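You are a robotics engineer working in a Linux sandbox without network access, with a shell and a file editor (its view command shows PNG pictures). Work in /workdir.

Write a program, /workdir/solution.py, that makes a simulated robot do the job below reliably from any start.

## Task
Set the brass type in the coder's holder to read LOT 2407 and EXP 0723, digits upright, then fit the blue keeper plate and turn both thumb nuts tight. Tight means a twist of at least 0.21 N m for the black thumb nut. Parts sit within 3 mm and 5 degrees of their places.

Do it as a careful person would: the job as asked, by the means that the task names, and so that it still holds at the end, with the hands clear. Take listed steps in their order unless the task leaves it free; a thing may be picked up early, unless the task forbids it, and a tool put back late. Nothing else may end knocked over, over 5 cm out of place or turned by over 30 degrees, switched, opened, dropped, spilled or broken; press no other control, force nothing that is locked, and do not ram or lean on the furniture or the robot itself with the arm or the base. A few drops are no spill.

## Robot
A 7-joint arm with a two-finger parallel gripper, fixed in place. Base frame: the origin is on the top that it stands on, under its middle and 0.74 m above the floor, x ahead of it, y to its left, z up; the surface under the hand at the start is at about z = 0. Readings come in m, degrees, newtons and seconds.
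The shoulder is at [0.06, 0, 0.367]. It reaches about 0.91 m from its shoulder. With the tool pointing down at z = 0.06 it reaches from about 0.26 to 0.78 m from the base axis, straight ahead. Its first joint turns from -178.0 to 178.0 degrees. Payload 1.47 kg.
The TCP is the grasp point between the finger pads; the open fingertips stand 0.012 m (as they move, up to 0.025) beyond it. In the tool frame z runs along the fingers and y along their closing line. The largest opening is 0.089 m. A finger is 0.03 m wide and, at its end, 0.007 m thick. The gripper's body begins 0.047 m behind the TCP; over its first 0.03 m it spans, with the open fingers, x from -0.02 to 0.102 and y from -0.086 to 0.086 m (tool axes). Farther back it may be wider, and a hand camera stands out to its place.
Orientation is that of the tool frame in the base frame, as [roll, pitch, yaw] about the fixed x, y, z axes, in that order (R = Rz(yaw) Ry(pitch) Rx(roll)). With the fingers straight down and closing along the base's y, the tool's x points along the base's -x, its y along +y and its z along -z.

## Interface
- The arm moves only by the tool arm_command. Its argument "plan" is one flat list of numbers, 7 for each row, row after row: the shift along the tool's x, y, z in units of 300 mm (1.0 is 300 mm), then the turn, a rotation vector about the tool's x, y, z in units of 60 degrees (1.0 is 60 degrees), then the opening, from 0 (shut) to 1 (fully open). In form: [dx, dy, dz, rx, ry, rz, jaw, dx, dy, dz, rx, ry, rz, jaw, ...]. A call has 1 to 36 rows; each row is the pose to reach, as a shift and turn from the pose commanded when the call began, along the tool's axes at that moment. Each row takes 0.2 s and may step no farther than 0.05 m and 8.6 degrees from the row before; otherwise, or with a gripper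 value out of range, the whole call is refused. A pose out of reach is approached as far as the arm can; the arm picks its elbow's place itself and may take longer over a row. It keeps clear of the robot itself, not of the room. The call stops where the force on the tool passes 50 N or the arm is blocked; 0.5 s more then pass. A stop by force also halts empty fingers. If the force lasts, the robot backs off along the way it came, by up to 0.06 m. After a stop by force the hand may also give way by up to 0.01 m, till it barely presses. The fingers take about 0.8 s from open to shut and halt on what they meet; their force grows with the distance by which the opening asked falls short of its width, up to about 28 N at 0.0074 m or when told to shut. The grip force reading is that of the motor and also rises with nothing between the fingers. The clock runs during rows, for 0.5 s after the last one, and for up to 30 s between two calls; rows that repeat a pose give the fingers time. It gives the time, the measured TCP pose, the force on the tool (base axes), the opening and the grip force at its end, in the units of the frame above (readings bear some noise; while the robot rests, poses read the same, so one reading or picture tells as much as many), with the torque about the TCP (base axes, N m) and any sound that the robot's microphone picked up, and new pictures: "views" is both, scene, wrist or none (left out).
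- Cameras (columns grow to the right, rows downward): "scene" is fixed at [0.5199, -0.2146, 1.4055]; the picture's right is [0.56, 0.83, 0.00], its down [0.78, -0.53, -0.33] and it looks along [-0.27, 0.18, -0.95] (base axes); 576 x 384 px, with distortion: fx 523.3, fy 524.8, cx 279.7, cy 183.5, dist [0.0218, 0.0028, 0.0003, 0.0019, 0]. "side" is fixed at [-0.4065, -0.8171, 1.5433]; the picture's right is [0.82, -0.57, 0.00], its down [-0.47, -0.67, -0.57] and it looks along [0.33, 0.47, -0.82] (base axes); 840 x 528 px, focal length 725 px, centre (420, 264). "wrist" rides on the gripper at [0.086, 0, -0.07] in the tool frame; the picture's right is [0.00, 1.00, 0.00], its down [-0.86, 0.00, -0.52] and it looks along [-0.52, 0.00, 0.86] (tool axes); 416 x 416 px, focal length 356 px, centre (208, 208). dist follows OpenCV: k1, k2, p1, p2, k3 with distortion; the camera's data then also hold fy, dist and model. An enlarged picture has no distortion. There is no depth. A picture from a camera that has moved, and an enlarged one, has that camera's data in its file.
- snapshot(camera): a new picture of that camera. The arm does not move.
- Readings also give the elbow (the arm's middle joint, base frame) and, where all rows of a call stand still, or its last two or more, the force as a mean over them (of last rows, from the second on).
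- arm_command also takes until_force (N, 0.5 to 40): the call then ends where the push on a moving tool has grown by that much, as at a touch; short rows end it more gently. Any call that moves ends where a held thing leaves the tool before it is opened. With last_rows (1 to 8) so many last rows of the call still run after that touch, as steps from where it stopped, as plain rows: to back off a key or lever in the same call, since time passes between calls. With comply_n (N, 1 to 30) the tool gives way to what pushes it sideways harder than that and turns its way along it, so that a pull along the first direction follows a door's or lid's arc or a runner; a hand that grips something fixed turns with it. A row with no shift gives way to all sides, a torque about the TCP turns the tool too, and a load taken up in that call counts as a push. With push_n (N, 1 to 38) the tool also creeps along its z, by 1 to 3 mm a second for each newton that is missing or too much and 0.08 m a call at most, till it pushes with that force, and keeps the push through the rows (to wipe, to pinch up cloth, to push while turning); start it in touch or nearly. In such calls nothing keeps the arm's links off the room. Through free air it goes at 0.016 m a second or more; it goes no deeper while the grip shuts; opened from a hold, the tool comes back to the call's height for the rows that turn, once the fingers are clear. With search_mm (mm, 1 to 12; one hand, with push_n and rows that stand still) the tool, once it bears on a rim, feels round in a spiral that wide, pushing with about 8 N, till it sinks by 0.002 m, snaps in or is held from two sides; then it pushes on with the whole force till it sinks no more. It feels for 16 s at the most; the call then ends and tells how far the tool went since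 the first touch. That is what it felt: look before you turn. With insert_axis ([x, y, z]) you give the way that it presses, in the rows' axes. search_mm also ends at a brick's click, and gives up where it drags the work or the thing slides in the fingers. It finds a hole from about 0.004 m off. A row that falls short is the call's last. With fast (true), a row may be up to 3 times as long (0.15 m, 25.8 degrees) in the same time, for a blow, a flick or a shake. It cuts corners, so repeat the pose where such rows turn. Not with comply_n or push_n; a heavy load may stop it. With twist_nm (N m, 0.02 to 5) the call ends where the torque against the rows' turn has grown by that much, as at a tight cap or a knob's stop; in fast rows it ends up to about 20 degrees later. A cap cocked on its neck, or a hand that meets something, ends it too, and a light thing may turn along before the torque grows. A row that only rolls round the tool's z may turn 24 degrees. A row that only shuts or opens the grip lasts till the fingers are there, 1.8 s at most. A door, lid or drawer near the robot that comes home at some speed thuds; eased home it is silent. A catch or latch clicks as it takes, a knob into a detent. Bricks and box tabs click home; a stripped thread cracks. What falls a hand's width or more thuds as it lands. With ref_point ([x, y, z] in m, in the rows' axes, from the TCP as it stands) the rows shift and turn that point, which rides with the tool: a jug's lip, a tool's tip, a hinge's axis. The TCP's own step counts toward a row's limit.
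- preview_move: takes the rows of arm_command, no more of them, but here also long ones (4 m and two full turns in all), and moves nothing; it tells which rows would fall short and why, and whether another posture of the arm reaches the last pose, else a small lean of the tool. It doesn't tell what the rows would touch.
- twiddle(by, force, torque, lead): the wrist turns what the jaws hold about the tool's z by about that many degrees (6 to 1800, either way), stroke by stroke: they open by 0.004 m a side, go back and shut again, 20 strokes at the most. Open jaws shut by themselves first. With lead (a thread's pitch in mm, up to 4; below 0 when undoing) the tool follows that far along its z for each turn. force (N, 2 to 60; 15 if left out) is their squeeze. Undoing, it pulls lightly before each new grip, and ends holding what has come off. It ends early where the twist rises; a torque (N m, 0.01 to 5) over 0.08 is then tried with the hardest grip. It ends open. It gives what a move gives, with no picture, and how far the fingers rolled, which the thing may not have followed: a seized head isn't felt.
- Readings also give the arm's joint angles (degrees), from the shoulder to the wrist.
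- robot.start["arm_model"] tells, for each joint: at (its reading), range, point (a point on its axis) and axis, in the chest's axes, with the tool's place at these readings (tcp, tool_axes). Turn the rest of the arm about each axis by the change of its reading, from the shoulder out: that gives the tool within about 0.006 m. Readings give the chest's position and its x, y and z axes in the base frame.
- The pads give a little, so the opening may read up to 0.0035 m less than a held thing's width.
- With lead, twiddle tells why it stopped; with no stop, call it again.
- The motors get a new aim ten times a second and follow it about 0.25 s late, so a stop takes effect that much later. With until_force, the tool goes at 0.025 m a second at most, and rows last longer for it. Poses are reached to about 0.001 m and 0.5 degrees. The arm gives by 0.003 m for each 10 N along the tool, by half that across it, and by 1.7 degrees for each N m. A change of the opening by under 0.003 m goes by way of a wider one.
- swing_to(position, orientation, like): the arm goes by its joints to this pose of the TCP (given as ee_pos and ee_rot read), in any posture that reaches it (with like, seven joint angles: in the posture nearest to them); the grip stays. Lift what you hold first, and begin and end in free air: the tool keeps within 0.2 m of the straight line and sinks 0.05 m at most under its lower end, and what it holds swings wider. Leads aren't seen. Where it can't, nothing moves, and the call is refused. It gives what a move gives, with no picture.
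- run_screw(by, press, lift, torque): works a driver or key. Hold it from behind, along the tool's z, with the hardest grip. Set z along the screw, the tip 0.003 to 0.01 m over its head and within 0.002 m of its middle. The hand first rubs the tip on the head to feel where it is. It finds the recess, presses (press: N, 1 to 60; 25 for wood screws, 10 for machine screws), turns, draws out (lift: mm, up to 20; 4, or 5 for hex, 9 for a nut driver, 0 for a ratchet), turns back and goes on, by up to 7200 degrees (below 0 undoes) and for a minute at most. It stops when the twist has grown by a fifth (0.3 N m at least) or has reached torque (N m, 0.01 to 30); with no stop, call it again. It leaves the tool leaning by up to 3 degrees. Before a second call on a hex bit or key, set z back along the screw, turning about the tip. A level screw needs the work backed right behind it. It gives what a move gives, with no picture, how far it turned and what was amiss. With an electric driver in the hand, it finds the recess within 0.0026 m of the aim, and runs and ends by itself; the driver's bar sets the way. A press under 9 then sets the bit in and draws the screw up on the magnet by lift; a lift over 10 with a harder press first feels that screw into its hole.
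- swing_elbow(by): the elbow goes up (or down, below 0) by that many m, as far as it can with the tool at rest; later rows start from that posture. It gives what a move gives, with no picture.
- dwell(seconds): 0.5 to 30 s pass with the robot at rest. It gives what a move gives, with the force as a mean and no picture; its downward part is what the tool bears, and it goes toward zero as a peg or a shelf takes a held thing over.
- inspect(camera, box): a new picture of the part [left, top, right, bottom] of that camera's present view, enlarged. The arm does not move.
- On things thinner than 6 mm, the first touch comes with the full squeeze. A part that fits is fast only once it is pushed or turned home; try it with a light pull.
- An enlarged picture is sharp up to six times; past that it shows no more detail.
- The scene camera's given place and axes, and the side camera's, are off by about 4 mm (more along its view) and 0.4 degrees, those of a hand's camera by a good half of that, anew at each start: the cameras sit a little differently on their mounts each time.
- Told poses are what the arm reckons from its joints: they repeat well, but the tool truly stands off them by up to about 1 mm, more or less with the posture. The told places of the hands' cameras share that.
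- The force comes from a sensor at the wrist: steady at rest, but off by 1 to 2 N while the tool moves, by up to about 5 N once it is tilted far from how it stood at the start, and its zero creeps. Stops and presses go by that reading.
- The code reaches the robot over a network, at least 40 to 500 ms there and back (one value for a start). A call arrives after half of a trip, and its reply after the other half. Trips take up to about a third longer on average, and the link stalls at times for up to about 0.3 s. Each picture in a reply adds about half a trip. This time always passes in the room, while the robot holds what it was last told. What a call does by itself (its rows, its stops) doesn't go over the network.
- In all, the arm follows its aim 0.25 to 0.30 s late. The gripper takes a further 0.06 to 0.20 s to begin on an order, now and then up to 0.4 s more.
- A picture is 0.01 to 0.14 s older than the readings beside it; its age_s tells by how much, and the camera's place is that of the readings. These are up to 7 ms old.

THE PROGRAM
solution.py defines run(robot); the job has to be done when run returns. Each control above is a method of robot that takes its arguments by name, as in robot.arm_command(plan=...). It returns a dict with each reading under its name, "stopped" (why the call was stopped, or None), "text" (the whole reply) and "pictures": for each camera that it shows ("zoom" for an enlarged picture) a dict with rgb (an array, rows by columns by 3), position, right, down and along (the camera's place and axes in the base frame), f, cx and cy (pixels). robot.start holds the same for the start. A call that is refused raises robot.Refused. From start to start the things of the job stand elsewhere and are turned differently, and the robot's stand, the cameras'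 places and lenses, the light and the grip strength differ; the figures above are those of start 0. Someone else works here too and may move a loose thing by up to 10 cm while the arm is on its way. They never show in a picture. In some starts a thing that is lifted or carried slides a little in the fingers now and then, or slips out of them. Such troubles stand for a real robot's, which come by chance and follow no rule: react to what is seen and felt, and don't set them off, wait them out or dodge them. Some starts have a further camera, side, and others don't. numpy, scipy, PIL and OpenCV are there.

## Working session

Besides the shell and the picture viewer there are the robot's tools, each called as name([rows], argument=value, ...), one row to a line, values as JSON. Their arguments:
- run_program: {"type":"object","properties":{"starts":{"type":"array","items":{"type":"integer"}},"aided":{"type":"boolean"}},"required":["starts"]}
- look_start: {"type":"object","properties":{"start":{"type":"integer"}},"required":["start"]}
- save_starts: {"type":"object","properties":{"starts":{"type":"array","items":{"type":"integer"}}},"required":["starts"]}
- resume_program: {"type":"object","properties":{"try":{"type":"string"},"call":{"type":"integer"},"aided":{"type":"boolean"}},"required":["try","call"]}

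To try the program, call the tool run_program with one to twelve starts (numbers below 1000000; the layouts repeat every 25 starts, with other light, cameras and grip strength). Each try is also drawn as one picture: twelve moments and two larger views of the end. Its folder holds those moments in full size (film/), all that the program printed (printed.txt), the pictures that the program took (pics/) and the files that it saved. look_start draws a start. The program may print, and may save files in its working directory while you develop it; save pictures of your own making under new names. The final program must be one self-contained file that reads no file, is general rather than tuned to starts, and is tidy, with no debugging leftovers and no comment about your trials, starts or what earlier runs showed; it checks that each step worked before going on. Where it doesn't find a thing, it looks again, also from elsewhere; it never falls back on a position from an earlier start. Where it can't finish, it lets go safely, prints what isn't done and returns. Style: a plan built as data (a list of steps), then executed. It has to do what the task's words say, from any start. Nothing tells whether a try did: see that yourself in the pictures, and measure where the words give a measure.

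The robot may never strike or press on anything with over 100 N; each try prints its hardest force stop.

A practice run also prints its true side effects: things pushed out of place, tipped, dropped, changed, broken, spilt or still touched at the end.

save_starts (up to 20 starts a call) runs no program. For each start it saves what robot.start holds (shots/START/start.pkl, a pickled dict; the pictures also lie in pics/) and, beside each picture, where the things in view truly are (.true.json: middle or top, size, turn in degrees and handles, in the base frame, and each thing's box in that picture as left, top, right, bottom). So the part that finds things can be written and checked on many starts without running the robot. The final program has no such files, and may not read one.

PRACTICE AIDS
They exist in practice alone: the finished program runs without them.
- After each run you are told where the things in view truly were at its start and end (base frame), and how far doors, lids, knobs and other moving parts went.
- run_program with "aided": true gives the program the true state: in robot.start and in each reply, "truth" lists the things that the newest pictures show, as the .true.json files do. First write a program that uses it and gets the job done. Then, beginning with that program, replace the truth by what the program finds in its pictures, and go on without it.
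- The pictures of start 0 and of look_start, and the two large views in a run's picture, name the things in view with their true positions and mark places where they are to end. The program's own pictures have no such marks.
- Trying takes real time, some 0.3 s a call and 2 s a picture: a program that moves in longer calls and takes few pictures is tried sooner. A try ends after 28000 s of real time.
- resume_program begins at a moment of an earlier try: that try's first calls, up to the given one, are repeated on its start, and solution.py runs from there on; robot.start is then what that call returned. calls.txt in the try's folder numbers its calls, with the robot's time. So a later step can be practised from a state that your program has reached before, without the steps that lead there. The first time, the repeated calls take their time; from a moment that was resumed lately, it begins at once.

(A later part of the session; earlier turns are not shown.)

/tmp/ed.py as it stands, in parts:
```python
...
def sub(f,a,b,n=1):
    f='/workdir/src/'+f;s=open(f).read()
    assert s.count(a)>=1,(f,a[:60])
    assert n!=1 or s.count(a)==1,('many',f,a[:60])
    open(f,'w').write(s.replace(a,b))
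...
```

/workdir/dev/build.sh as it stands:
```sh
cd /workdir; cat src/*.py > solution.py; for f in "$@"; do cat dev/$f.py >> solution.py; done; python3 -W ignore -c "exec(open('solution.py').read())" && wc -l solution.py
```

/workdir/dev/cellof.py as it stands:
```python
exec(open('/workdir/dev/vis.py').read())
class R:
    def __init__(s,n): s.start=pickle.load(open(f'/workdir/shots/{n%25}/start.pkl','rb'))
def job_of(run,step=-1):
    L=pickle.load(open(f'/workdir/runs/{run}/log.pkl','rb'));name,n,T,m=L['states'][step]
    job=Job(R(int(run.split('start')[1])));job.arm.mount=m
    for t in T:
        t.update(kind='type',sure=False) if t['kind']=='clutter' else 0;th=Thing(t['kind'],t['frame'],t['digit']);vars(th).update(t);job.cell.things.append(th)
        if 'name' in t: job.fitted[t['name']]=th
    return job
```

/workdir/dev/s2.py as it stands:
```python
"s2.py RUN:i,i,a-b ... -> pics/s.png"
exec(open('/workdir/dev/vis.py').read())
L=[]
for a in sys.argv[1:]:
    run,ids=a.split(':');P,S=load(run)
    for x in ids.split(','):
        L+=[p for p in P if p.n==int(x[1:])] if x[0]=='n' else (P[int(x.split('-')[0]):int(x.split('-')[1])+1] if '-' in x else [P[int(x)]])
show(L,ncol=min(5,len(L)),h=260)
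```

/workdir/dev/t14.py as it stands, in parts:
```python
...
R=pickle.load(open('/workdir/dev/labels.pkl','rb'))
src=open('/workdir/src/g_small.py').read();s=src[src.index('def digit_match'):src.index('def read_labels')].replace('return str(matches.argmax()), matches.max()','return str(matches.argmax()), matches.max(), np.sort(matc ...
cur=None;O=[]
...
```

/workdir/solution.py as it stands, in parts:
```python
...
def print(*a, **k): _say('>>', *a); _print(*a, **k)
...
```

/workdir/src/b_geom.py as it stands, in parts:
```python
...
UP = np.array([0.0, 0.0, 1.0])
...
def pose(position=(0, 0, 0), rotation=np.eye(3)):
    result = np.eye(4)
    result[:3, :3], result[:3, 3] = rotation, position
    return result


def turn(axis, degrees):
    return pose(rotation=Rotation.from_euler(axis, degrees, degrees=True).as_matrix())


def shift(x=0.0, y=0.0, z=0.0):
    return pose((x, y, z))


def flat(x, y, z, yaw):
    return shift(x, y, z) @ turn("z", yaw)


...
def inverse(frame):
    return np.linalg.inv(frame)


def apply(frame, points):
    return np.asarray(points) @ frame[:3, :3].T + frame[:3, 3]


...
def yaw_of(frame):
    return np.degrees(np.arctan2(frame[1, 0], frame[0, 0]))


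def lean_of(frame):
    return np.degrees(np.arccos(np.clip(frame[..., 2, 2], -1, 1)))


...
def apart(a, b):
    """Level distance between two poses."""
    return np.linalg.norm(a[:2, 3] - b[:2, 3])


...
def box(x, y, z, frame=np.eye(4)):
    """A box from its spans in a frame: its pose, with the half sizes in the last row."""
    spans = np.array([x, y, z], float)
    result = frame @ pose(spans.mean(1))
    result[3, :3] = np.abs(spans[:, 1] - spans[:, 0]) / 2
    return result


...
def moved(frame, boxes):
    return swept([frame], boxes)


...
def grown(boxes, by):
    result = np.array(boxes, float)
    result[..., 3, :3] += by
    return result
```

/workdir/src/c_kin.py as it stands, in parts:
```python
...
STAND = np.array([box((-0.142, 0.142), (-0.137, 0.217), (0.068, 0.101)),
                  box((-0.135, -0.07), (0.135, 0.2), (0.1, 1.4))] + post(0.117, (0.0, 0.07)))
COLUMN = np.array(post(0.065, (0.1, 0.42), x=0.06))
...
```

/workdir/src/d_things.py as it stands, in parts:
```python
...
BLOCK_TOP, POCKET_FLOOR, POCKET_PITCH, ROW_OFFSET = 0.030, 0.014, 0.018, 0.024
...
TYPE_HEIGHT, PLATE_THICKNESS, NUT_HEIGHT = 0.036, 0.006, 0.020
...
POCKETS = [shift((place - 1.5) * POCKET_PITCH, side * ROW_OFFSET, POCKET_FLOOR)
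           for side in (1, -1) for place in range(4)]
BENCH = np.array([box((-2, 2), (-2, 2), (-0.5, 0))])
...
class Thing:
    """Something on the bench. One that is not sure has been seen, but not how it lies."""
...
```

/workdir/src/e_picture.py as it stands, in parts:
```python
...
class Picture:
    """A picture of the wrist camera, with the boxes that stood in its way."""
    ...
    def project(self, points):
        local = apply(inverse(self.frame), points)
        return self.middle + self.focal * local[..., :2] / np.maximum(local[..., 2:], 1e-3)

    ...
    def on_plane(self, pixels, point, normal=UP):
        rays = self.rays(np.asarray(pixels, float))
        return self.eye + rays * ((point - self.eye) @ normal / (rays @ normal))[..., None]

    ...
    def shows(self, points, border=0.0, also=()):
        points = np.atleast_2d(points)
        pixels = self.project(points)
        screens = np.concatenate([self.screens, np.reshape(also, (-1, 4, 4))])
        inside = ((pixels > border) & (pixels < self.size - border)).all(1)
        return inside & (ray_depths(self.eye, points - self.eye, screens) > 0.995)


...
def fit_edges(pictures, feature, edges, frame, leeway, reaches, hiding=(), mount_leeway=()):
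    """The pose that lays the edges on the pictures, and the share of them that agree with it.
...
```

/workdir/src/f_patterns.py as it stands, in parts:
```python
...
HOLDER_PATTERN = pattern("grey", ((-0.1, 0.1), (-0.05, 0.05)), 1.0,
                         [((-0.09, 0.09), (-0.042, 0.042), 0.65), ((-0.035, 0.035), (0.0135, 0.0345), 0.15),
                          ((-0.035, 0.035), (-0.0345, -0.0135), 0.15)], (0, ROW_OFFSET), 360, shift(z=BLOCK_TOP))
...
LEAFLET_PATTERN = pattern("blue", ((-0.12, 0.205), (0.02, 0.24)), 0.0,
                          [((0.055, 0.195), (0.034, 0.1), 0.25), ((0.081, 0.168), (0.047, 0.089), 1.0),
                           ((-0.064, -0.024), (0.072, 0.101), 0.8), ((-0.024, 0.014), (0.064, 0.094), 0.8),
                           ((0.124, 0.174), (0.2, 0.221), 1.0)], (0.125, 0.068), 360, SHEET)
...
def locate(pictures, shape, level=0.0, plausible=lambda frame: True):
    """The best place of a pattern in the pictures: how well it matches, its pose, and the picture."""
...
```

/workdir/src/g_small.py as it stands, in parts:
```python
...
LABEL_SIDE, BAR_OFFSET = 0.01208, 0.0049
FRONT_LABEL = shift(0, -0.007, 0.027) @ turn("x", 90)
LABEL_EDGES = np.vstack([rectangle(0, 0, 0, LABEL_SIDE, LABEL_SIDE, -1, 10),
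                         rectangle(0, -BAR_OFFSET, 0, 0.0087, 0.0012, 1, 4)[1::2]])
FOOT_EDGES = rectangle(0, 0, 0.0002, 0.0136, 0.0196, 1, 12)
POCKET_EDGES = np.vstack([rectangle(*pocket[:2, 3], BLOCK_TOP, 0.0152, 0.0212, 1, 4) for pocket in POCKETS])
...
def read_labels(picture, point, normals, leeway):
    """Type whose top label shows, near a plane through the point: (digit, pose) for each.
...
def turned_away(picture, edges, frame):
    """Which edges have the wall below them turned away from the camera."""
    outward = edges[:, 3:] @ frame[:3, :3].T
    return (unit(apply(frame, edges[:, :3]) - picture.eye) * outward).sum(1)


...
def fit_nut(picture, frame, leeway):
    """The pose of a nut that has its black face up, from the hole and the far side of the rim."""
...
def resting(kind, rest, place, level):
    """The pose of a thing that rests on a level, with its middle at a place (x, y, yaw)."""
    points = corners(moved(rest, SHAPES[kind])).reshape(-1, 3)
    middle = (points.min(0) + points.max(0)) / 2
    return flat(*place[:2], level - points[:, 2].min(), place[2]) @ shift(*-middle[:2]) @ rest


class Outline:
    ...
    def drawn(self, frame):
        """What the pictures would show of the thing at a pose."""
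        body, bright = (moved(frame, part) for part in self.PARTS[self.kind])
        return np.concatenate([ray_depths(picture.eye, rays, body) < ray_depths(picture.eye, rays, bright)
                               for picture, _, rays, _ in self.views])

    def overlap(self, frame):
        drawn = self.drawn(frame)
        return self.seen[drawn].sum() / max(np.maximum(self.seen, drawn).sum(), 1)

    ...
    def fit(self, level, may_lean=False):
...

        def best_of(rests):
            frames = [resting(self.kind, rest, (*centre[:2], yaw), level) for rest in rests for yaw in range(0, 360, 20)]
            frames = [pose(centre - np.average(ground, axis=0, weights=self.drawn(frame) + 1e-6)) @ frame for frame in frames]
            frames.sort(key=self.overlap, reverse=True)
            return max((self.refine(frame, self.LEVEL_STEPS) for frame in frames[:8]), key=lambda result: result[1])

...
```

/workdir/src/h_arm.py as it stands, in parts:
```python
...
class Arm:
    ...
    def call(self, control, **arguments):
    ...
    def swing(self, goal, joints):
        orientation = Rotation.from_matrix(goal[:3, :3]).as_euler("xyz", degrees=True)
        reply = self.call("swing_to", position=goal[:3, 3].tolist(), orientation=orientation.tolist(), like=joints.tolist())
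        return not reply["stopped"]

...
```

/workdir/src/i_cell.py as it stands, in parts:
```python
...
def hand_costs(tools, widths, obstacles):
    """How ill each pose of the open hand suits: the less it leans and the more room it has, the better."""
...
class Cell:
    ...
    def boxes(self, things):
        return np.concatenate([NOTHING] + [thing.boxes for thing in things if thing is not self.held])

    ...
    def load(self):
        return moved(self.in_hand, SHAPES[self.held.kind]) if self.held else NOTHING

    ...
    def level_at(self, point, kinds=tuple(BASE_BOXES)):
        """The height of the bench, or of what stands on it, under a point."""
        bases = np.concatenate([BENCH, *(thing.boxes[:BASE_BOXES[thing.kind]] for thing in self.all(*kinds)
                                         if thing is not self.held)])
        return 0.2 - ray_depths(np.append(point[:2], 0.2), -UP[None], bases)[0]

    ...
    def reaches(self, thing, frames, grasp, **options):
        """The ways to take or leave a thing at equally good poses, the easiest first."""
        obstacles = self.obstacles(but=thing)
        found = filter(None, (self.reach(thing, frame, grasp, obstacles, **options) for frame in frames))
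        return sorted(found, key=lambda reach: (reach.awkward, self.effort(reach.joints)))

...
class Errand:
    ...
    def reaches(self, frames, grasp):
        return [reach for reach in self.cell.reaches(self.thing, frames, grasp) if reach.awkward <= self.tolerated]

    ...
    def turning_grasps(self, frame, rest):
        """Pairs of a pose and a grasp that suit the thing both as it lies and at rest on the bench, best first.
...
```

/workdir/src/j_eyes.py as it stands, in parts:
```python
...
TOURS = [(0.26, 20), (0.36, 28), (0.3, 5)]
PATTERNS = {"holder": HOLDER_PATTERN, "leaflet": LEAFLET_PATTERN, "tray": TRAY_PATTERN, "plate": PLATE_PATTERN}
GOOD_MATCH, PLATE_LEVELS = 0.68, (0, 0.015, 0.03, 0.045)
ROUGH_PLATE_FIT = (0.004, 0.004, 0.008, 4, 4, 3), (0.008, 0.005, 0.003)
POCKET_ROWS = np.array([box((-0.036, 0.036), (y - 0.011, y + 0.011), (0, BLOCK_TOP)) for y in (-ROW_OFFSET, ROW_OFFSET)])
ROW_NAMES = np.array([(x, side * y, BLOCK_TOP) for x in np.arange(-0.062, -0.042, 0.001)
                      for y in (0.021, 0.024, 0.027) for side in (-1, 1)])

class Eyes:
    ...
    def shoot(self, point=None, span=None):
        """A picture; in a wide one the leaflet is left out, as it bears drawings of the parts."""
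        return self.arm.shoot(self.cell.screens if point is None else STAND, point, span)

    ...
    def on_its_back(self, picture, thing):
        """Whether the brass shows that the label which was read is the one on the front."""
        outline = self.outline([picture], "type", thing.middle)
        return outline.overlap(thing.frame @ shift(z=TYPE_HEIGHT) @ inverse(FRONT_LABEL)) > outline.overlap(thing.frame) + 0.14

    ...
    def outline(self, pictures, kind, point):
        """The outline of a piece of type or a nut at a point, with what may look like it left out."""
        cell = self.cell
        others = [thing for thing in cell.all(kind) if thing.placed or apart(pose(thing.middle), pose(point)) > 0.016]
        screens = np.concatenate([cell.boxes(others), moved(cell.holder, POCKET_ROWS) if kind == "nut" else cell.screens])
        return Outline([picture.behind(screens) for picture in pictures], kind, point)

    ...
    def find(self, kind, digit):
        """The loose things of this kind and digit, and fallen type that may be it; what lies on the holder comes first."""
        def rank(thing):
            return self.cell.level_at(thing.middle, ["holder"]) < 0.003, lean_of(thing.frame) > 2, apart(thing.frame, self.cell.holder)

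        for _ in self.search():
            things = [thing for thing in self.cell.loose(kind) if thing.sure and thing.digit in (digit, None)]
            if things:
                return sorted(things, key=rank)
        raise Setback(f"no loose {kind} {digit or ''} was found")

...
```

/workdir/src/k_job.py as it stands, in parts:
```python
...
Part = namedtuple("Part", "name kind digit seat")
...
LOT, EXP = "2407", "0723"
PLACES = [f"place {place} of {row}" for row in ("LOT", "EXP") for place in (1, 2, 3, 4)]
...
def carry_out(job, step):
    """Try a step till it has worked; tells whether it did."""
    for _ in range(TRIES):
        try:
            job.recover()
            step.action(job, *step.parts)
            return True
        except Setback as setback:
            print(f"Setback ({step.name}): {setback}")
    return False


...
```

```bash
cd /workdir && sh dev/build.sh && awk 'length>120{print FILENAME":"FNR": "length}' src/*.py | tr '\n' ' '; python3 - <<'E'
import ast,re,collections
s=open('/workdir/solution.py').read();t=ast.parse(s)
names=set()
for n in ast.walk(t):
    if isinstance(n,(ast.FunctionDef,ast.ClassDef)):names.add(n.name)
    if isinstance(n,ast.Name) and isinstance(n.ctx,ast.Store):names.add(n.id)
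    if isinstance(n,ast.arg):names.add(n.arg)
    if isinstance(n,ast.Attribute) and isinstance(n.ctx,ast.Store):names.add(n.attr)
    if isinstance(n,ast.alias):names.add((n.asname or n.name))
c=collections.Counter(re.findall(r'\w+',s))
print('\nonce:',[n for n in names if c[n]<2])
for f in ast.walk(t):
    if isinstance(f,ast.FunctionDef):
        st={n.id for n in ast.walk(f) if isinstance(n,ast.Name) and isinstance(n.ctx,ast.Store)}|{a.arg for a in f.args.args}
        ld={n.id for n in ast.walk(f) if isinstance(n,ast.Name) and isinstance(n.ctx,ast.Load)}
        u=st-ld-{'_','self'}
        if u:print(f.name,u)
E
awk 'length>120{print FILENAME":"FNR": "$0}' src/*.py
```

```text
1979 solution.py
src/c_kin.py:107: 128 src/g_small.py:5: 123 src/g_small.py:6: 123 src/g_small.py:7: 123 src/g_small.py:8: 123 src/g_small.py:9: 123 src/g_small.py:10: 123 src/g_small.py:11: 123 src/g_small.py:12: 123 src/g_small.py:13: 123 src/g_small.py:14: 123 src/g_small.py:15: 123 src/g_small.py:16: 123 src/g_small.py:17: 123 src/g_small.py:18: 123 src/g_small.py:19: 123 src/g_small.py:20: 123 src/g_small.py:21: 123 src/g_small.py:22: 123 src/g_small.py:23: 123 src/g_small.py:67: 121 src/g_small.py:79: 121 src/g_small.py:97: 128 src/g_small.py:223: 121 src/g_small.py:224: 126 src/h_arm.py:68: 124 src/h_arm.py:83: 123 src/i_cell.py:78: 131 src/i_cell.py:323: 124 src/i_cell.py:324: 121 src/i_cell.py:325: 127 src/i_cell.py:330: 127 src/j_eyes.py:8: 121 src/j_eyes.py:42: 122 src/j_eyes.py:120: 121 src/j_eyes.py:138: 125 src/j_eyes.py:140: 125 src/j_eyes.py:145: 127 src/j_eyes.py:156: 122 src/j_eyes.py:208: 136 src/j_eyes.py:234: 131 src/j_eyes.py:261: 123 src/j_eyes.py:263: 135 src/j_eyes.py:286: 128 src/j_eyes.py:288: 124 src/k_job.py:323: 123 
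once: ['run']
src/c_kin.py:107:                    wrist - 0.18 * axes[:, 4] - 0.02 * across, wrist - 0.08 * axes[:, 4] - 0.065 * across, wrist - 0.05 * across,
src/g_small.py:5:     ........... ........... ........... ........... ........... ........... ........... ........... ........... ...........
src/g_small.py:6:     ...-+++-... .....+#+... ...++#++... ..-+##+-... ...-#####.. .+######+.. ...-+++-... .+#######+. ...-+++-... ...-++++...
src/g_small.py:7:     ..######+.. ...-+###... ..######+.. .-######+.. ...-#####.. .+#######.. ..+#####+.. .########+. .-######+.. ..+######..
src/g_small.py:8:     .+#######.. ..+#####... .-#######-. .+#######.. ...+#####.. .+#######.. .-#######-. .+#######+. .+#######.. .-#######+.
src/g_small.py:9:     .###+-###-. ..+#####... .+##+.###+. .###+-###-. ...##+###.. .+##-...... .+##+.+##-. .....-###-. .###+-###-. .-###-+##+.
src/g_small.py:10:     .###-.###+. ..+-+###... .###+.+###. .###-.###-. ..-##-###.. .+##-...... .###-.+##-. .....+###.. .###-.###-. .+###.-###.
src/g_small.py:11:     .###-.###+. ....+##+... .###+.+###. ......###-. ..+##-###.. .+##+###-.. .###-...... .....###+.. .###-.###-. .+##+.-###.
src/g_small.py:12:     .###-.###+. ....+##+... .+++-.###+. ....+####.. ..##+-###.. .+#######.. .###----... ....-###-.. .+#######.. .+###.-###.
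src/g_small.py:13:     .###-.###+. ....+##+... .....-###-. ....+###-.. ..##+-###.. .+##+-###-. .#######+.. ....+##+... ..######-.. .+###-+###.
src/g_small.py:14:     .###-.###+. ....+##+... .....+###.. ....+####.. .-##--###.. .+++-.###-. .########-. ....###-... .+#######.. .-########.
src/g_small.py:15:     .###-.###+. ....+##+... ....+###-.. .....-###-. .+##.-###.. ......###+. .###+-###+. ...+###.... .###-.###-. ..+#######.
src/g_small.py:16:     .###-.###+. ....+##+... ...-###-... .---..###-. .##+.-###.. .---..###+. .###-.###+. ...###+.... .###-.###-. ...----###.
src/g_small.py:17:     .###-.###+. ....+##+... ...###+.... .###..###+. -###-+###-. .###-.###+. .###-.+##+. ...###-.... .###-.+##-. ......-###.
src/g_small.py:18:     .###-.###+. ....+##+... ..+###..... .###..###-. -#########. .###-.###+. .###-.###+. ..-###-.... .###-.###-. .-##+.-###.
src/g_small.py:19:     .###+-###-. ....+##+... .-###-..... .###--###-. -#########. .###+-###-. .+##+-###-. ..+###..... .###+-###-. .-##+.+##+.
src/g_small.py:20:     .+#######-. ....+##+... .+#######+. .+#######.. .....-###.. .########.. .+#######-. ..####..... .+#######.. .-#######-.
src/g_small.py:21:     ..######+.. ....+##+... .########+. .-######-.. .....-###.. .-######+.. ..######+.. ..###+..... ..######-.. ..+#####+..
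src/g_small.py:22:     ...-+++-... ....+##+... .+#######+. ..-+##+-... .....-###.. ..-+##+-... ...++++-... ..###+..... ...++++-... ...-+++-...
src/g_small.py:23:     ........... ........... ........... ........... ........... ........... ........... ........... ........... ...........
src/g_small.py:67:                 guesses += [pose(middle, np.column_stack([along, np.cross(normal, along), normal])) @ shift(y=BAR_OFFSET)
src/g_small.py:79:     """The poses of a leaning piece of type that would put its top or its front label where several pictures show one."""
src/g_small.py:97:     edges = np.vstack([LABEL_EDGES + (0, 0, TYPE_HEIGHT, 0, 0, 0), FOOT_EDGES[turned_away(picture, FOOT_EDGES, frame) < -0.15]])
src/g_small.py:223:             frames = [resting(self.kind, rest, (*centre[:2], yaw), level) for rest in rests for yaw in range(0, 360, 20)]
src/g_small.py:224:             frames = [pose(centre - np.average(ground, axis=0, weights=self.drawn(frame) + 1e-6)) @ frame for frame in frames]
src/h_arm.py:68:         reply = self.call("swing_to", position=goal[:3, 3].tolist(), orientation=orientation.tolist(), like=joints.tolist())
src/h_arm.py:83:         reply = self.robot.inspect(camera="wrist", box=np.round([*(middle - half), *(middle + half)]).astype(int).tolist())
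src/i_cell.py:78:         return np.concatenate([BENCH, grown(STAND, 0.001), COLUMN, self.boxes(thing for thing in self.things if thing is not but)])
src/i_cell.py:323:             options += zip(costs[usable] + hand_costs(takings, widths[usable], obstacles) + abs(skew) / 25, usable, takings)
src/i_cell.py:324:         for _, index, tool in sorted((option for option in options if option[0] < np.inf), key=lambda option: option[0]):
src/i_cell.py:325:             best.setdefault((widths[index], *np.round(tool[:3, 1:3].ravel(), 1)), (tool @ inverse(tools[index]), table[index]))
src/i_cell.py:330:         takings = ((grasp, taking) for way, grasp in self.turning_grasps(frame, rest) for taking in self.reaches([way], grasp))
src/j_eyes.py:8: POCKET_ROWS = np.array([box((-0.036, 0.036), (y - 0.011, y + 0.011), (0, BLOCK_TOP)) for y in (-ROW_OFFSET, ROW_OFFSET)])
src/j_eyes.py:42:             (match, leaflet, _), (other_match, holder, _) = (locate(pictures, PATTERNS[k]) for k in ("leaflet", "holder"))
src/j_eyes.py:120:                     places = [other for other in places if not picture.shows(other, 30, grown(picture.screens, 0.01))[0]]
src/j_eyes.py:138:                 frame = flat(*picture.on_plane(picture.project(label), (floor + TYPE_HEIGHT) * UP)[:2], floor, yaw_of(frame))
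src/j_eyes.py:140:         return [thing for thing in found if apart(thing.frame, pose(point)) < 0.022 and not self.on_its_back(picture, thing)]
src/j_eyes.py:145:         return outline.overlap(thing.frame @ shift(z=TYPE_HEIGHT) @ inverse(FRONT_LABEL)) > outline.overlap(thing.frame) + 0.14
src/j_eyes.py:156:         screens = np.concatenate([cell.boxes(others), moved(cell.holder, POCKET_ROWS) if kind == "nut" else cell.screens])
src/j_eyes.py:208:             thing.frame, fit = fit_plate(self.shoot(), thing.frame, (0.008, 0.008, 0.006, 4, 4, 3), (0.012, 0.008, 0.004, 0.002, 0.001))
src/j_eyes.py:234:                     if thing in cell.things and np.linalg.norm(thing.middle - place) < 0.12 and picture.shows(thing.middle, 20)[0]:
src/j_eyes.py:261:         """The loose things of this kind and digit, and fallen type that may be it; what lies on the holder comes first."""
src/j_eyes.py:263:             return self.cell.level_at(thing.middle, ["holder"]) < 0.003, lean_of(thing.frame) > 2, apart(thing.frame, self.cell.holder)
src/j_eyes.py:286:             found, share = fit_plate(self.shoot(), frame, (0.004, 0.004, 0.004, 3, 3, 3), (0.006, 0.003, 0.0015, 0.001), hiding)
src/j_eyes.py:288:             found, share = fit_nut(self.shoot(apply(frame, NUT_HEIGHT * UP), 0.06), frame, (0.003, 0.003, 0.003, 4, 4, 0.1))
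src/k_job.py:323: TYPE = [Part(f"the {digit} in {place}", "type", digit, pocket) for digit, place, pocket in zip(LOT + EXP, PLACES, POCKETS)]
```

```bash
cd /workdir && cp -r src /tmp/src_before_tidy && cat > /tmp/e.py <<'E'
exec(open('/workdir/dev/ed.py').read())
sub('c_kin.py','''                   wrist - 0.18 * axes[:, 4] - 0.02 * across, wrist - 0.08 * axes[:, 4] - 0.065 * across, wrist - 0.05 * across,
                   wrist, flange''','''                   wrist - 0.18 * axes[:, 4] - 0.02 * across, wrist - 0.08 * axes[:, 4] - 0.065 * across,
                   wrist - 0.05 * across, wrist, flange''')
s=open('/workdir/src/g_small.py').read()
s=re.sub(r'(?m)^    (?=[.#+\-]{11} )','',s);open('/workdir/src/g_small.py','w').write(s)
sub('g_small.py','''                guesses += [pose(middle, np.column_stack([along, np.cross(normal, along), normal])) @ shift(y=BAR_OFFSET)
                            for along in (axes[0], -axes[0])]''','''                centre = pose(middle, np.column_stack([axes[0], np.cross(normal, axes[0]), normal]))
                guesses += [centre @ turn("z", yaw) @ shift(y=BAR_OFFSET) for yaw in (0, 180)]''')
sub('g_small.py','"""The poses of a leaning piece of type that would put its top or its front label where several pictures show one."""','"""The poses of a leaning piece of type that put its top or its front label where the pictures show one."""')
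sub('g_small.py','''    edges = np.vstack([LABEL_EDGES + (0, 0, TYPE_HEIGHT, 0, 0, 0), FOOT_EDGES[turned_away(picture, FOOT_EDGES, frame) < -0.15]])
''','''    near = turned_away(picture, FOOT_EDGES, frame) < -0.15
    edges = np.vstack([LABEL_EDGES + (0, 0, TYPE_HEIGHT, 0, 0, 0), FOOT_EDGES[near]])
''')
sub('g_small.py','''        def best_of(rests):
            frames = [resting(self.kind, rest, (*centre[:2], yaw), level) for rest in rests for yaw in range(0, 360, 20)]
            frames = [pose(centre - np.average(ground, axis=0, weights=self.drawn(frame) + 1e-6)) @ frame for frame in frames]
            frames.sort(key=self.overlap, reverse=True)
''','''        def centred(rest, yaw):
            frame = resting(self.kind, rest, (*centre[:2], yaw), level)
            return pose(centre - np.average(ground, axis=0, weights=self.drawn(frame) + 1e-6)) @ frame

        def best_of(rests):
            frames = [centred(rest, yaw) for rest in rests for yaw in range(0, 360, 20)]
            frames.sort(key=self.overlap, reverse=True)
''')
sub('h_arm.py','''        orientation = Rotation.from_matrix(goal[:3, :3]).as_euler("xyz", degrees=True)
        reply = self.call("swing_to", position=goal[:3, 3].tolist(), orientation=orientation.tolist(), like=joints.tolist())
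''','''        angles = Rotation.from_matrix(goal[:3, :3]).as_euler("xyz", degrees=True)
        reply = self.call("swing_to", position=goal[:3, 3].tolist(), orientation=angles.tolist(), like=joints.tolist())
''')
sub('h_arm.py','''        reply = self.robot.inspect(camera="wrist", box=np.round([*(middle - half), *(middle + half)]).astype(int).tolist())
        return Picture(reply["pictures"]["zoom"], self.tool, self.mount, screens)''','''        part = np.round([*(middle - half), *(middle + half)]).astype(int).tolist()
        return Picture(self.robot.inspect(camera="wrist", box=part)["pictures"]["zoom"], self.tool, self.mount, screens)''')
sub('i_cell.py','''        return np.concatenate([BENCH, grown(STAND, 0.001), COLUMN, self.boxes(thing for thing in self.things if thing is not but)])''','''        things = self.boxes(thing for thing in self.things if thing is not but)
        return np.concatenate([BENCH, grown(STAND, 0.001), COLUMN, things])''')
sub('i_cell.py','''            options += zip(costs[usable] + hand_costs(takings, widths[usable], obstacles) + abs(skew) / 25, usable, takings)
        for _, index, tool in sorted((option for option in options if option[0] < np.inf), key=lambda option: option[0]):
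            best.setdefault((widths[index], *np.round(tool[:3, 1:3].ravel(), 1)), (tool @ inverse(tools[index]), table[index]))
''','''            totals = costs[usable] + hand_costs(takings, widths[usable], obstacles) + abs(skew) / 25
            options += [option for option in zip(totals, usable, takings) if option[0] < np.inf]
        for _, index, tool in sorted(options, key=lambda option: option[0]):
            bearing = (widths[index], *np.round(tool[:3, 1:3].ravel(), 1))
            best.setdefault(bearing, (tool @ inverse(tools[index]), table[index]))
''')
sub('i_cell.py','''        takings = ((grasp, taking) for way, grasp in self.turning_grasps(frame, rest) for taking in self.reaches([way], grasp))
''','''        takings = ((grasp, taking) for way, grasp in self.turning_grasps(frame, rest)
                   for taking in self.reaches([way], grasp))
''')
sub('j_eyes.py','''POCKET_ROWS = np.array([box((-0.036, 0.036), (y - 0.011, y + 0.011), (0, BLOCK_TOP)) for y in (-ROW_OFFSET, ROW_OFFSET)])''','''POCKET_ROWS = np.array([box((-0.036, 0.036), (-0.011, 0.011), (0, BLOCK_TOP), shift(y=y))
                        for y in (-ROW_OFFSET, ROW_OFFSET)])''')
sub('j_eyes.py','''            (match, leaflet, _), (other_match, holder, _) = (locate(pictures, PATTERNS[k]) for k in ("leaflet", "holder"))
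            if min(match, other_match) > GOOD_MATCH:''','''            matches, (leaflet, holder), _ = zip(locate(pictures, LEAFLET_PATTERN), locate(pictures, HOLDER_PATTERN))
            if min(matches) > GOOD_MATCH:''')
sub('j_eyes.py','''PATTERNS = {"holder": HOLDER_PATTERN, "leaflet"''','''PATTERNS = {"leaflet"''')
sub('j_eyes.py','''                    places = [other for other in places if not picture.shows(other, 30, grown(picture.screens, 0.01))[0]]''','''                    screens = grown(picture.screens, 0.01)
                    places = [other for other in places if not picture.shows(other, 30, screens)[0]]''')
sub('j_eyes.py','''                frame = flat(*picture.on_plane(picture.project(label), (floor + TYPE_HEIGHT) * UP)[:2], floor, yaw_of(frame))
                found.append(Thing("type", frame, digit))
        return [thing for thing in found if apart(thing.frame, pose(point)) < 0.022 and not self.on_its_back(picture, thing)]''','''                x, y, _ = picture.on_plane(picture.project(label), (floor + TYPE_HEIGHT) * UP)
                found.append(Thing("type", flat(x, y, floor, yaw_of(frame)), digit))
        return [thing for thing in found
                if apart(thing.frame, pose(point)) < 0.022 and not self.on_its_back(picture, thing)]''')
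sub('j_eyes.py','''        return outline.overlap(thing.frame @ shift(z=TYPE_HEIGHT) @ inverse(FRONT_LABEL)) > outline.overlap(thing.frame) + 0.14''','''        lying = thing.frame @ shift(z=TYPE_HEIGHT) @ inverse(FRONT_LABEL)
        return outline.overlap(lying) > outline.overlap(thing.frame) + 0.14''')
sub('j_eyes.py','''        screens = np.concatenate([cell.boxes(others), moved(cell.holder, POCKET_ROWS) if kind == "nut" else cell.screens])
''','''        alike = moved(cell.holder, POCKET_ROWS) if kind == "nut" else cell.screens
        screens = np.concatenate([cell.boxes(others), alike])
''')
sub('j_eyes.py','''ROUGH_PLATE_FIT = (0.004, 0.004, 0.008, 4, 4, 3), (0.008, 0.005, 0.003)
''','''ROUGH_PLATE_FIT = (0.004, 0.004, 0.008, 4, 4, 3), (0.008, 0.005, 0.003)
WIDE_PLATE_FIT = (0.008, 0.008, 0.006, 4, 4, 3), (0.012, 0.008, 0.004, 0.002, 0.001)
FINE_PLATE_FIT = (0.004, 0.004, 0.004, 3, 3, 3), (0.006, 0.003, 0.0015, 0.001)
''')
sub('j_eyes.py','thing.frame, (0.008, 0.008, 0.006, 4, 4, 3), (0.012, 0.008, 0.004, 0.002, 0.001))','thing.frame, *WIDE_PLATE_FIT)')
sub('j_eyes.py','frame, (0.004, 0.004, 0.004, 3, 3, 3), (0.006, 0.003, 0.0015, 0.001), hiding)','frame, *FINE_PLATE_FIT, hiding)')
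sub('j_eyes.py','''            found, share = fit_nut(self.shoot(apply(frame, NUT_HEIGHT * UP), 0.06), frame, (0.003, 0.003, 0.003, 4, 4, 0.1))''','''            picture = self.shoot(apply(frame, NUT_HEIGHT * UP), 0.06)
            found, share = fit_nut(picture, frame, (0.003, 0.003, 0.003, 4, 4, 0.1))''')
sub('j_eyes.py','''                    if thing in cell.things and np.linalg.norm(thing.middle - place) < 0.12 and picture.shows(thing.middle, 20)[0]:''','''                    near = thing in cell.things and np.linalg.norm(thing.middle - place) < 0.12
                    if near and picture.shows(thing.middle, 20)[0]:''')
sub('j_eyes.py','''        """The loose things of this kind and digit, and fallen type that may be it; what lies on the holder comes first."""
        def rank(thing):
            return self.cell.level_at(thing.middle, ["holder"]) < 0.003, lean_of(thing.frame) > 2, apart(thing.frame, self.cell.holder)
''','''        """The loose things of this kind and digit, and fallen type that may be it; what is on the holder is first."""
        def rank(thing):
            off_holder = self.cell.level_at(thing.middle, ["holder"]) < 0.003
            return off_holder, lean_of(thing.frame) > 2, apart(thing.frame, self.cell.holder)
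''')
sub('j_eyes.py','''f"no loose {kind} {digit or ''} was found"''','''f"no loose {digit or kind} was found"''')
sub('k_job.py','''TYPE = [Part(f"the {digit} in {place}", "type", digit, pocket) for digit, place, pocket in zip(LOT + EXP, PLACES, POCKETS)]''','''TYPE = [Part(f"the {digit} in {place}", "type", digit, pocket)
        for digit, place, pocket in zip(LOT + EXP, PLACES, POCKETS)]''')
sub('k_job.py','''    """Try a step till it has worked; tells whether it did."""''','''    """Try a step till it has worked; tells whether it did. A picture too poor to compute with is a setback too."""''')
sub('k_job.py','except Setback as setback:','except (Setback, ValueError) as setback:')
E
python3 /tmp/e.py && sh dev/build.sh trace && awk 'length>120{print FILENAME":"FNR": "length}' src/*.py; python3 -W ignore - <<'E'
exec(open('/workdir/dev/cellof.py').read())
P,S=load('032_start4');job=job_of('032_start4',1)
n=0
for p in P[10:45]:
    if p.focal>500:
        r=read_labels(p,np.array([0,0,.036]),[UP],(0.003,0.003,0.03,6,6,10));print([d for d,_ in r],end=' ')
E
python3 -W ignore dev/t3.py 16 3 | cut -c1-200
```

```text
2073 solution.py
[] [] ['1'] ['7'] ['2'] ['5'] ['6'] ['0'] ['4'] [] ['2'] ['8'] ['0'] ['7'] ['3'] [] ['2'] ['2'] ['1'] ['7'] ['5'] ['6'] ['4'] ['2'] ['2'] 16 0.84 [ 0.5136 -0.2027] out0:-80 | out0:-40 | 0 | 0* | 0F++** | 0 | 0++* | 0++* | 0 | 10 | 20+* | 0 | 0 12.9
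3 0.83 [ 0.2725 -0.1375] out2:-20 | out0:-20 | out7:-30 | 0 | 0+* | 0+* | 0 | -10++** | 0+f** | 0+++** | 0+* | 0+** | 0f** | 0+ 29.0
```

```bash
cd /workdir && head -8 runs/032_start16/trace.txt | cut -c1-250; grep -B6 -A3 "in the way" runs/032_start6/trace.txt runs/032_start14/trace.txt | grep -v stroke | cut -c14-260; grep -l "pockets do not show" runs/*/printed.txt; grep -c "in the way" runs/0[23]*/printed.txt | grep -v ":0"; python3 -W ignore dev/s2.py 032_start16:0-11
```

```text
0s #0 == find the holder and the parts
20s #18 swing off by 10 [ 21.  -4.  -3.  69.   7. 122. 167.] [ 31.  -4. -13.  69.   6. 122. 168.]
40s #30 >> Setback (find the holder and the parts): the pockets do not show where they should
63s #49 swing off by 8 [  6.  -1. -16.  83.  -6.  84. 155.] [ 14.  -0. -24.  83.  -6.  84. 155.]
82s #61 calibrated [ 513.2 -194.7   -0.1] y-45.0 l0.0 mount [-1.7  0.3 -1.2] r[-0.3 -0.1  0. ]
118s #94 study nut [ 383.3 -330.8   18. ] [('n', None, array([ 381.9, -331.8,    8. ]), [-0.0, 0.0, 1.0])] pic 46
134s #102 study type [223.4 133.5  18. ] [('t', None, array([221.9, 135.4,   9.8]), [0.0, 0.99, -0.1])] pic 49
134s #102 things h [ 513 -195]; w [890 193]; l [683  43]; t [315  12]; p [ 732 -415]; t2 [ 648 -140]; t4 [529 -15]; t7 [488 -35]; t2 [400   6]; t5 [364 -38]; t1 [368  31]; t6 [327 -75]; t8 [294 -43]; n [ 454 -310]; t3 [436 142]; t7 [326 240]; t0 [196
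t6/trace.txt-1172s #751   wrench 0.39 zero -0.02 [0.0, -0.15, 0.37] 27.5
t6/trace.txt-1175s #754   measure nut None [-1.   0.9 -0.1] r[0.7 0.7 0. ] pic 205
t6/trace.txt-1175s #754 == tighten the right thumb nut
t6/trace.txt-1180s #760 study nut [289.6 128.   49.1] [] pic 208
t6/trace.txt-1180s #760 review [274.5 248.4   1.1] []
t6/trace.txt:1180s #760 >> Setback (tighten the right thumb nut): something is in the way of the right thumb nut
t6/trace.txt-1191s #766 confirm nut None None [ 0.1 -0.6  0.3] r[0. 0. 0.]
t6/trace.txt-1204s #776 took nut None True (170, 'aside', 'awk', np.int64(0)) w 0.03 q5 152
t6/trace.txt-1206s #778 RAISED swing_to was refused: it found no way there; nothing moved swing_to [-24.  10.  40. 152. 112. -18. -97.] [378.1 -31.8 123.6] y-3.6 l163.7 [-18.  11.  38. 154.  80.  -0. -58.] [411.9  73.7 105.3]

t14/trace.txt-1280s #695   wrench 0.4 zero -0.02 [0.09, 0.02, 0.38] 28.4
t14/trace.txt-1284s #698   measure nut None [ 0.   0.4 -0.1] r[-0.1  0.6 -0. ] pic 176
t14/trace.txt-1284s #698 == tighten the right thumb nut
t14/trace.txt-1289s #703 review [335.6  52.9   1.2] []
t14/trace.txt:1289s #703 >> Setback (tighten the right thumb nut): something is in the way of the right thumb nut
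t14/trace.txt-1297s #707 confirm nut None None [-0.  -0.2 -0.1] r[0. 0. 0.]
t14/trace.txt-1305s #712 >> Setback (tighten the right thumb nut): the nut is not in the fingers
t14/trace.txt-1333s #726 study nut [466.5 -96.9  18. ] [] pic 187

t14/trace.txt-1547s #822 study nut [518.5 -39.6  18. ] [('n', None, array([518.3, -39.3,   8.1]), [-0.0, -0.0, 1.0])] pic 216
t14/trace.txt-1547s #822 review [518.2 -40.1  18. ] [('n', None, 0)]
t14/trace.txt-1553s #827 confirm nut None None [0.9 0.4 0.1] r[ 0. -0.  0.]
t14/trace.txt-1553s #827 took nut None False (180, '', 'awk', np.int64(0)) w 0.0429 q5 0
t14/trace.txt-1565s #833 study nut [433.2 -19.6  49.3] [] pic 222
t14/trace.txt-1565s #833 review [335.6  52.9   1.2] []
t14/trace.txt:1565s #833 >> Setback (tighten the right thumb nut): something is in the way of the right thumb nut
t14/trace.txt-1572s #837 confirm nut None None [-0.6 -1.1 -0.1] r[-0. -0. -0.]
t14/trace.txt-1583s #844 took nut None True (180, '', 'awk', np.int64(0)) w 0.03 q5 -1
t14/trace.txt-1589s #847 DROPPED nut None [517.6 -39.7 113. ]
runs/032_start16/printed.txt
runs/031_start6/printed.txt:1
runs/032_start14/printed.txt:2
runs/032_start6/printed.txt:1
```

View /workdir/pics/s.png

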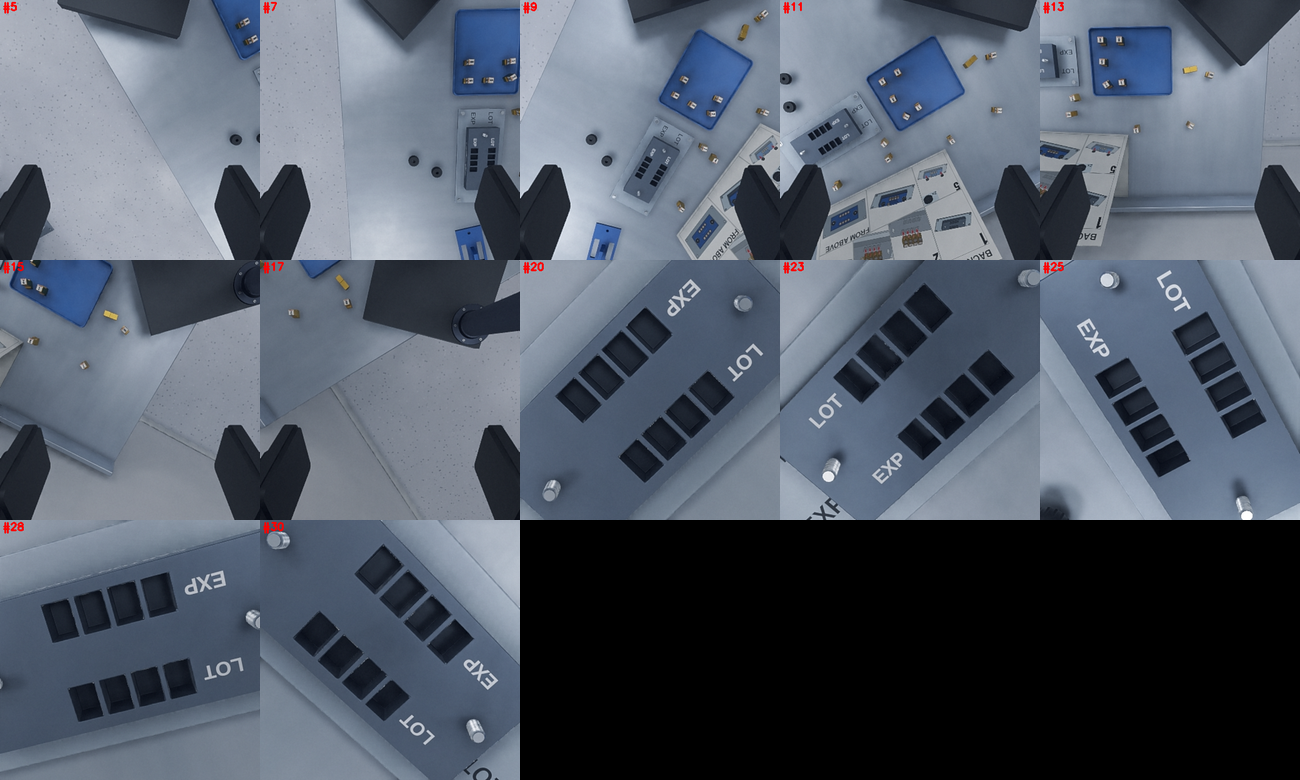

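```bash
cd /workdir && cat > dev/t20.py <<'E'
exec(open('/workdir/dev/cellof.py').read())
def rel(A,B):
    D=inverse(A)@B;return (D[:3,3]*1e3).round(1),round(yaw_of(D),1)
for run in sys.argv[1:]:
    P,S=load(run);job=job_of(run,1);H=job.cell.holder
    k=next(i for i,p in enumerate(P) if p.focal>400);W=P[:k];m0=W[0].mount
    Z=[]
    for p in P[k:k+5]:
        if p.focal>400 and np.linalg.norm(p.project(apply(H,BLOCK_TOP*UP))-p.size/2)<60: Z.append(p)
    sc,F,_=locate(W,HOLDER_PATTERN)
    if abs(yaw_of(inverse(H)@F))>90:F=F@turn('z',180)
    out=[run,round(sc,2),rel(H,F)]
    for reaches in ((0.005, 0.003, 0.0015, 0.0008, 0.0005),):
        for p in Z:p.mount=m0
        G,sh=fit_edges(Z,"grey",POCKET_EDGES,F,(0.004, 0.004, 0.0005, 0.05, 0.05, 2),reaches,mount_leeway=(0.002,)*3+(0.3,)*3)
        out+=[rel(H,G),round(sh,2)]
    for p in Z:p.mount=m0
    t=time.time();sc,F,_=locate(Z,HOLDER_PATTERN)
    if abs(yaw_of(inverse(H)@F))>90:F=F@turn('z',180)
    G,sh=fit_edges(Z,"grey",POCKET_EDGES,F,(0.004, 0.004, 0.0005, 0.05, 0.05, 2),reaches,mount_leeway=(0.002,)*3+(0.3,)*3)
    print(*out,'| close',len(Z),round(sc,2),rel(H,F),rel(H,G),round(sh,2),round(time.time()-t,1),flush=True)
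E
python3 -W ignore dev/t20.py $(cd runs; ls -d 032_*) 2>&1 | sed 's/array//g; s/np.float64//g; s/  */ /g'
```

```text
032_start10 0.88 (([ 1. , -2.1, -0.2]), (-0.1)) (([-0., -0., -0.]), (0.0)) 0.92 | close 5 0.82 (([-1. , 0.5, -0.2]), (-0.2)) (([0., 0., 0.]), (-0.0)) 0.91 0.5
032_start11 0.85 (([ 1.7, -0.5, -0. ]), (-0.3)) (([-0., 0., -0.]), (0.0)) 0.94 | close 5 0.8 (([-0.5, -1. , -0. ]), (0.1)) (([ 0., -0., -0.]), (0.0)) 0.94 0.5
032_start14 0.85 (([-0.2, 2.8, -0.4]), (0.4)) (([-0., 0., 0.]), (-0.0)) 0.92 | close 5 0.79 (([-3.5, 0.1, -0.4]), (-0.2)) (([-0., 0., 0.]), (-0.0)) 0.92 0.5
032_start15 0.81 (([ 1.4, 2.3, -0.2]), (0.8)) (([0., 0., 0.]), (-0.0)) 0.95 | close 5 0.79 (([ 1. , -0.2, -0.2]), (0.0)) (([-0., -0., -0.]), (-0.0)) 0.95 0.5
032_start16 0.83 (([-7.7, -0.3, 0.1]), (0.1)) (([-3.4, -0.7, -0.1]), (-0.1)) 0.55 | close 5 0.81 (([-3.3, 0.3, 0.1]), (-0.3)) (([-0.2, 0.1, -0. ]), (-0.0)) 0.91 0.5
032_start17 0.87 (([ 3.7, 0.6, -0.1]), (0.0)) (([ 0., -0., 0.]), (-0.0)) 0.92 | close 5 0.76 (([ 2.4, -2.4, -0.1]), (-0.2)) (([-0., 0., -0.]), (-0.0)) 0.9 0.5
032_start2 0.84 (([ 2. , -1.6, -0.2]), (0.0)) (([0., 0., 0.]), (0.0)) 0.95 | close 5 0.79 (([ 0.5, -1.2, -0.2]), (0.0)) (([ 0., 0., -0.]), (-0.0)) 0.95 0.5
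032_start4 0.84 (([ 0.7, 0.1, -0.3]), (0.3)) (([ 0., -0., 0.]), (0.0)) 0.97 | close 5 0.81 (([-2. , -0.4, -0.3]), (-0.5)) (([ 0., -0., -0.]), (-0.0)) 0.97 0.5
032_start6 0.81 (([-3.2, -1. , -0.3]), (0.0)) (([0., 0., 0.]), (-0.0)) 0.85 | close 5 0.78 (([ 2.7, -0. , -0.3]), (-0.3)) (([0., 0., 0.]), (-0.0)) 0.85 0.5
032_start7 0.85 (([2.2, 0.7, 0.3]), (0.2)) (([0., 0., 0.]), (0.0)) 0.95 | close 5 0.78 (([1.3, 1.1, 0.3]), (-0.2)) (([0., 0., 0.]), (-0.0)) 0.94 0.6
032_start8 0.87 (([ 0.1, -1.3, 0.3]), (0.2)) (([0., 0., 0.]), (0.0)) 0.91 | close 5 0.8 (([3.1, 3.7, 0.3]), (0.2)) (([2.1, 2.4, 0.7]), (-0.2)) 0.55 0.7
032_start9 0.83 (([-2. , -0.9, 0.6]), (0.1)) (([ 0., -0., 0.]), (0.0)) 0.86 | close 5 0.77 (([-1. , -0.2, 0.6]), (-0.5)) (([ 0., 0., -0.]), (-0.0)) 0.86 0.5
```

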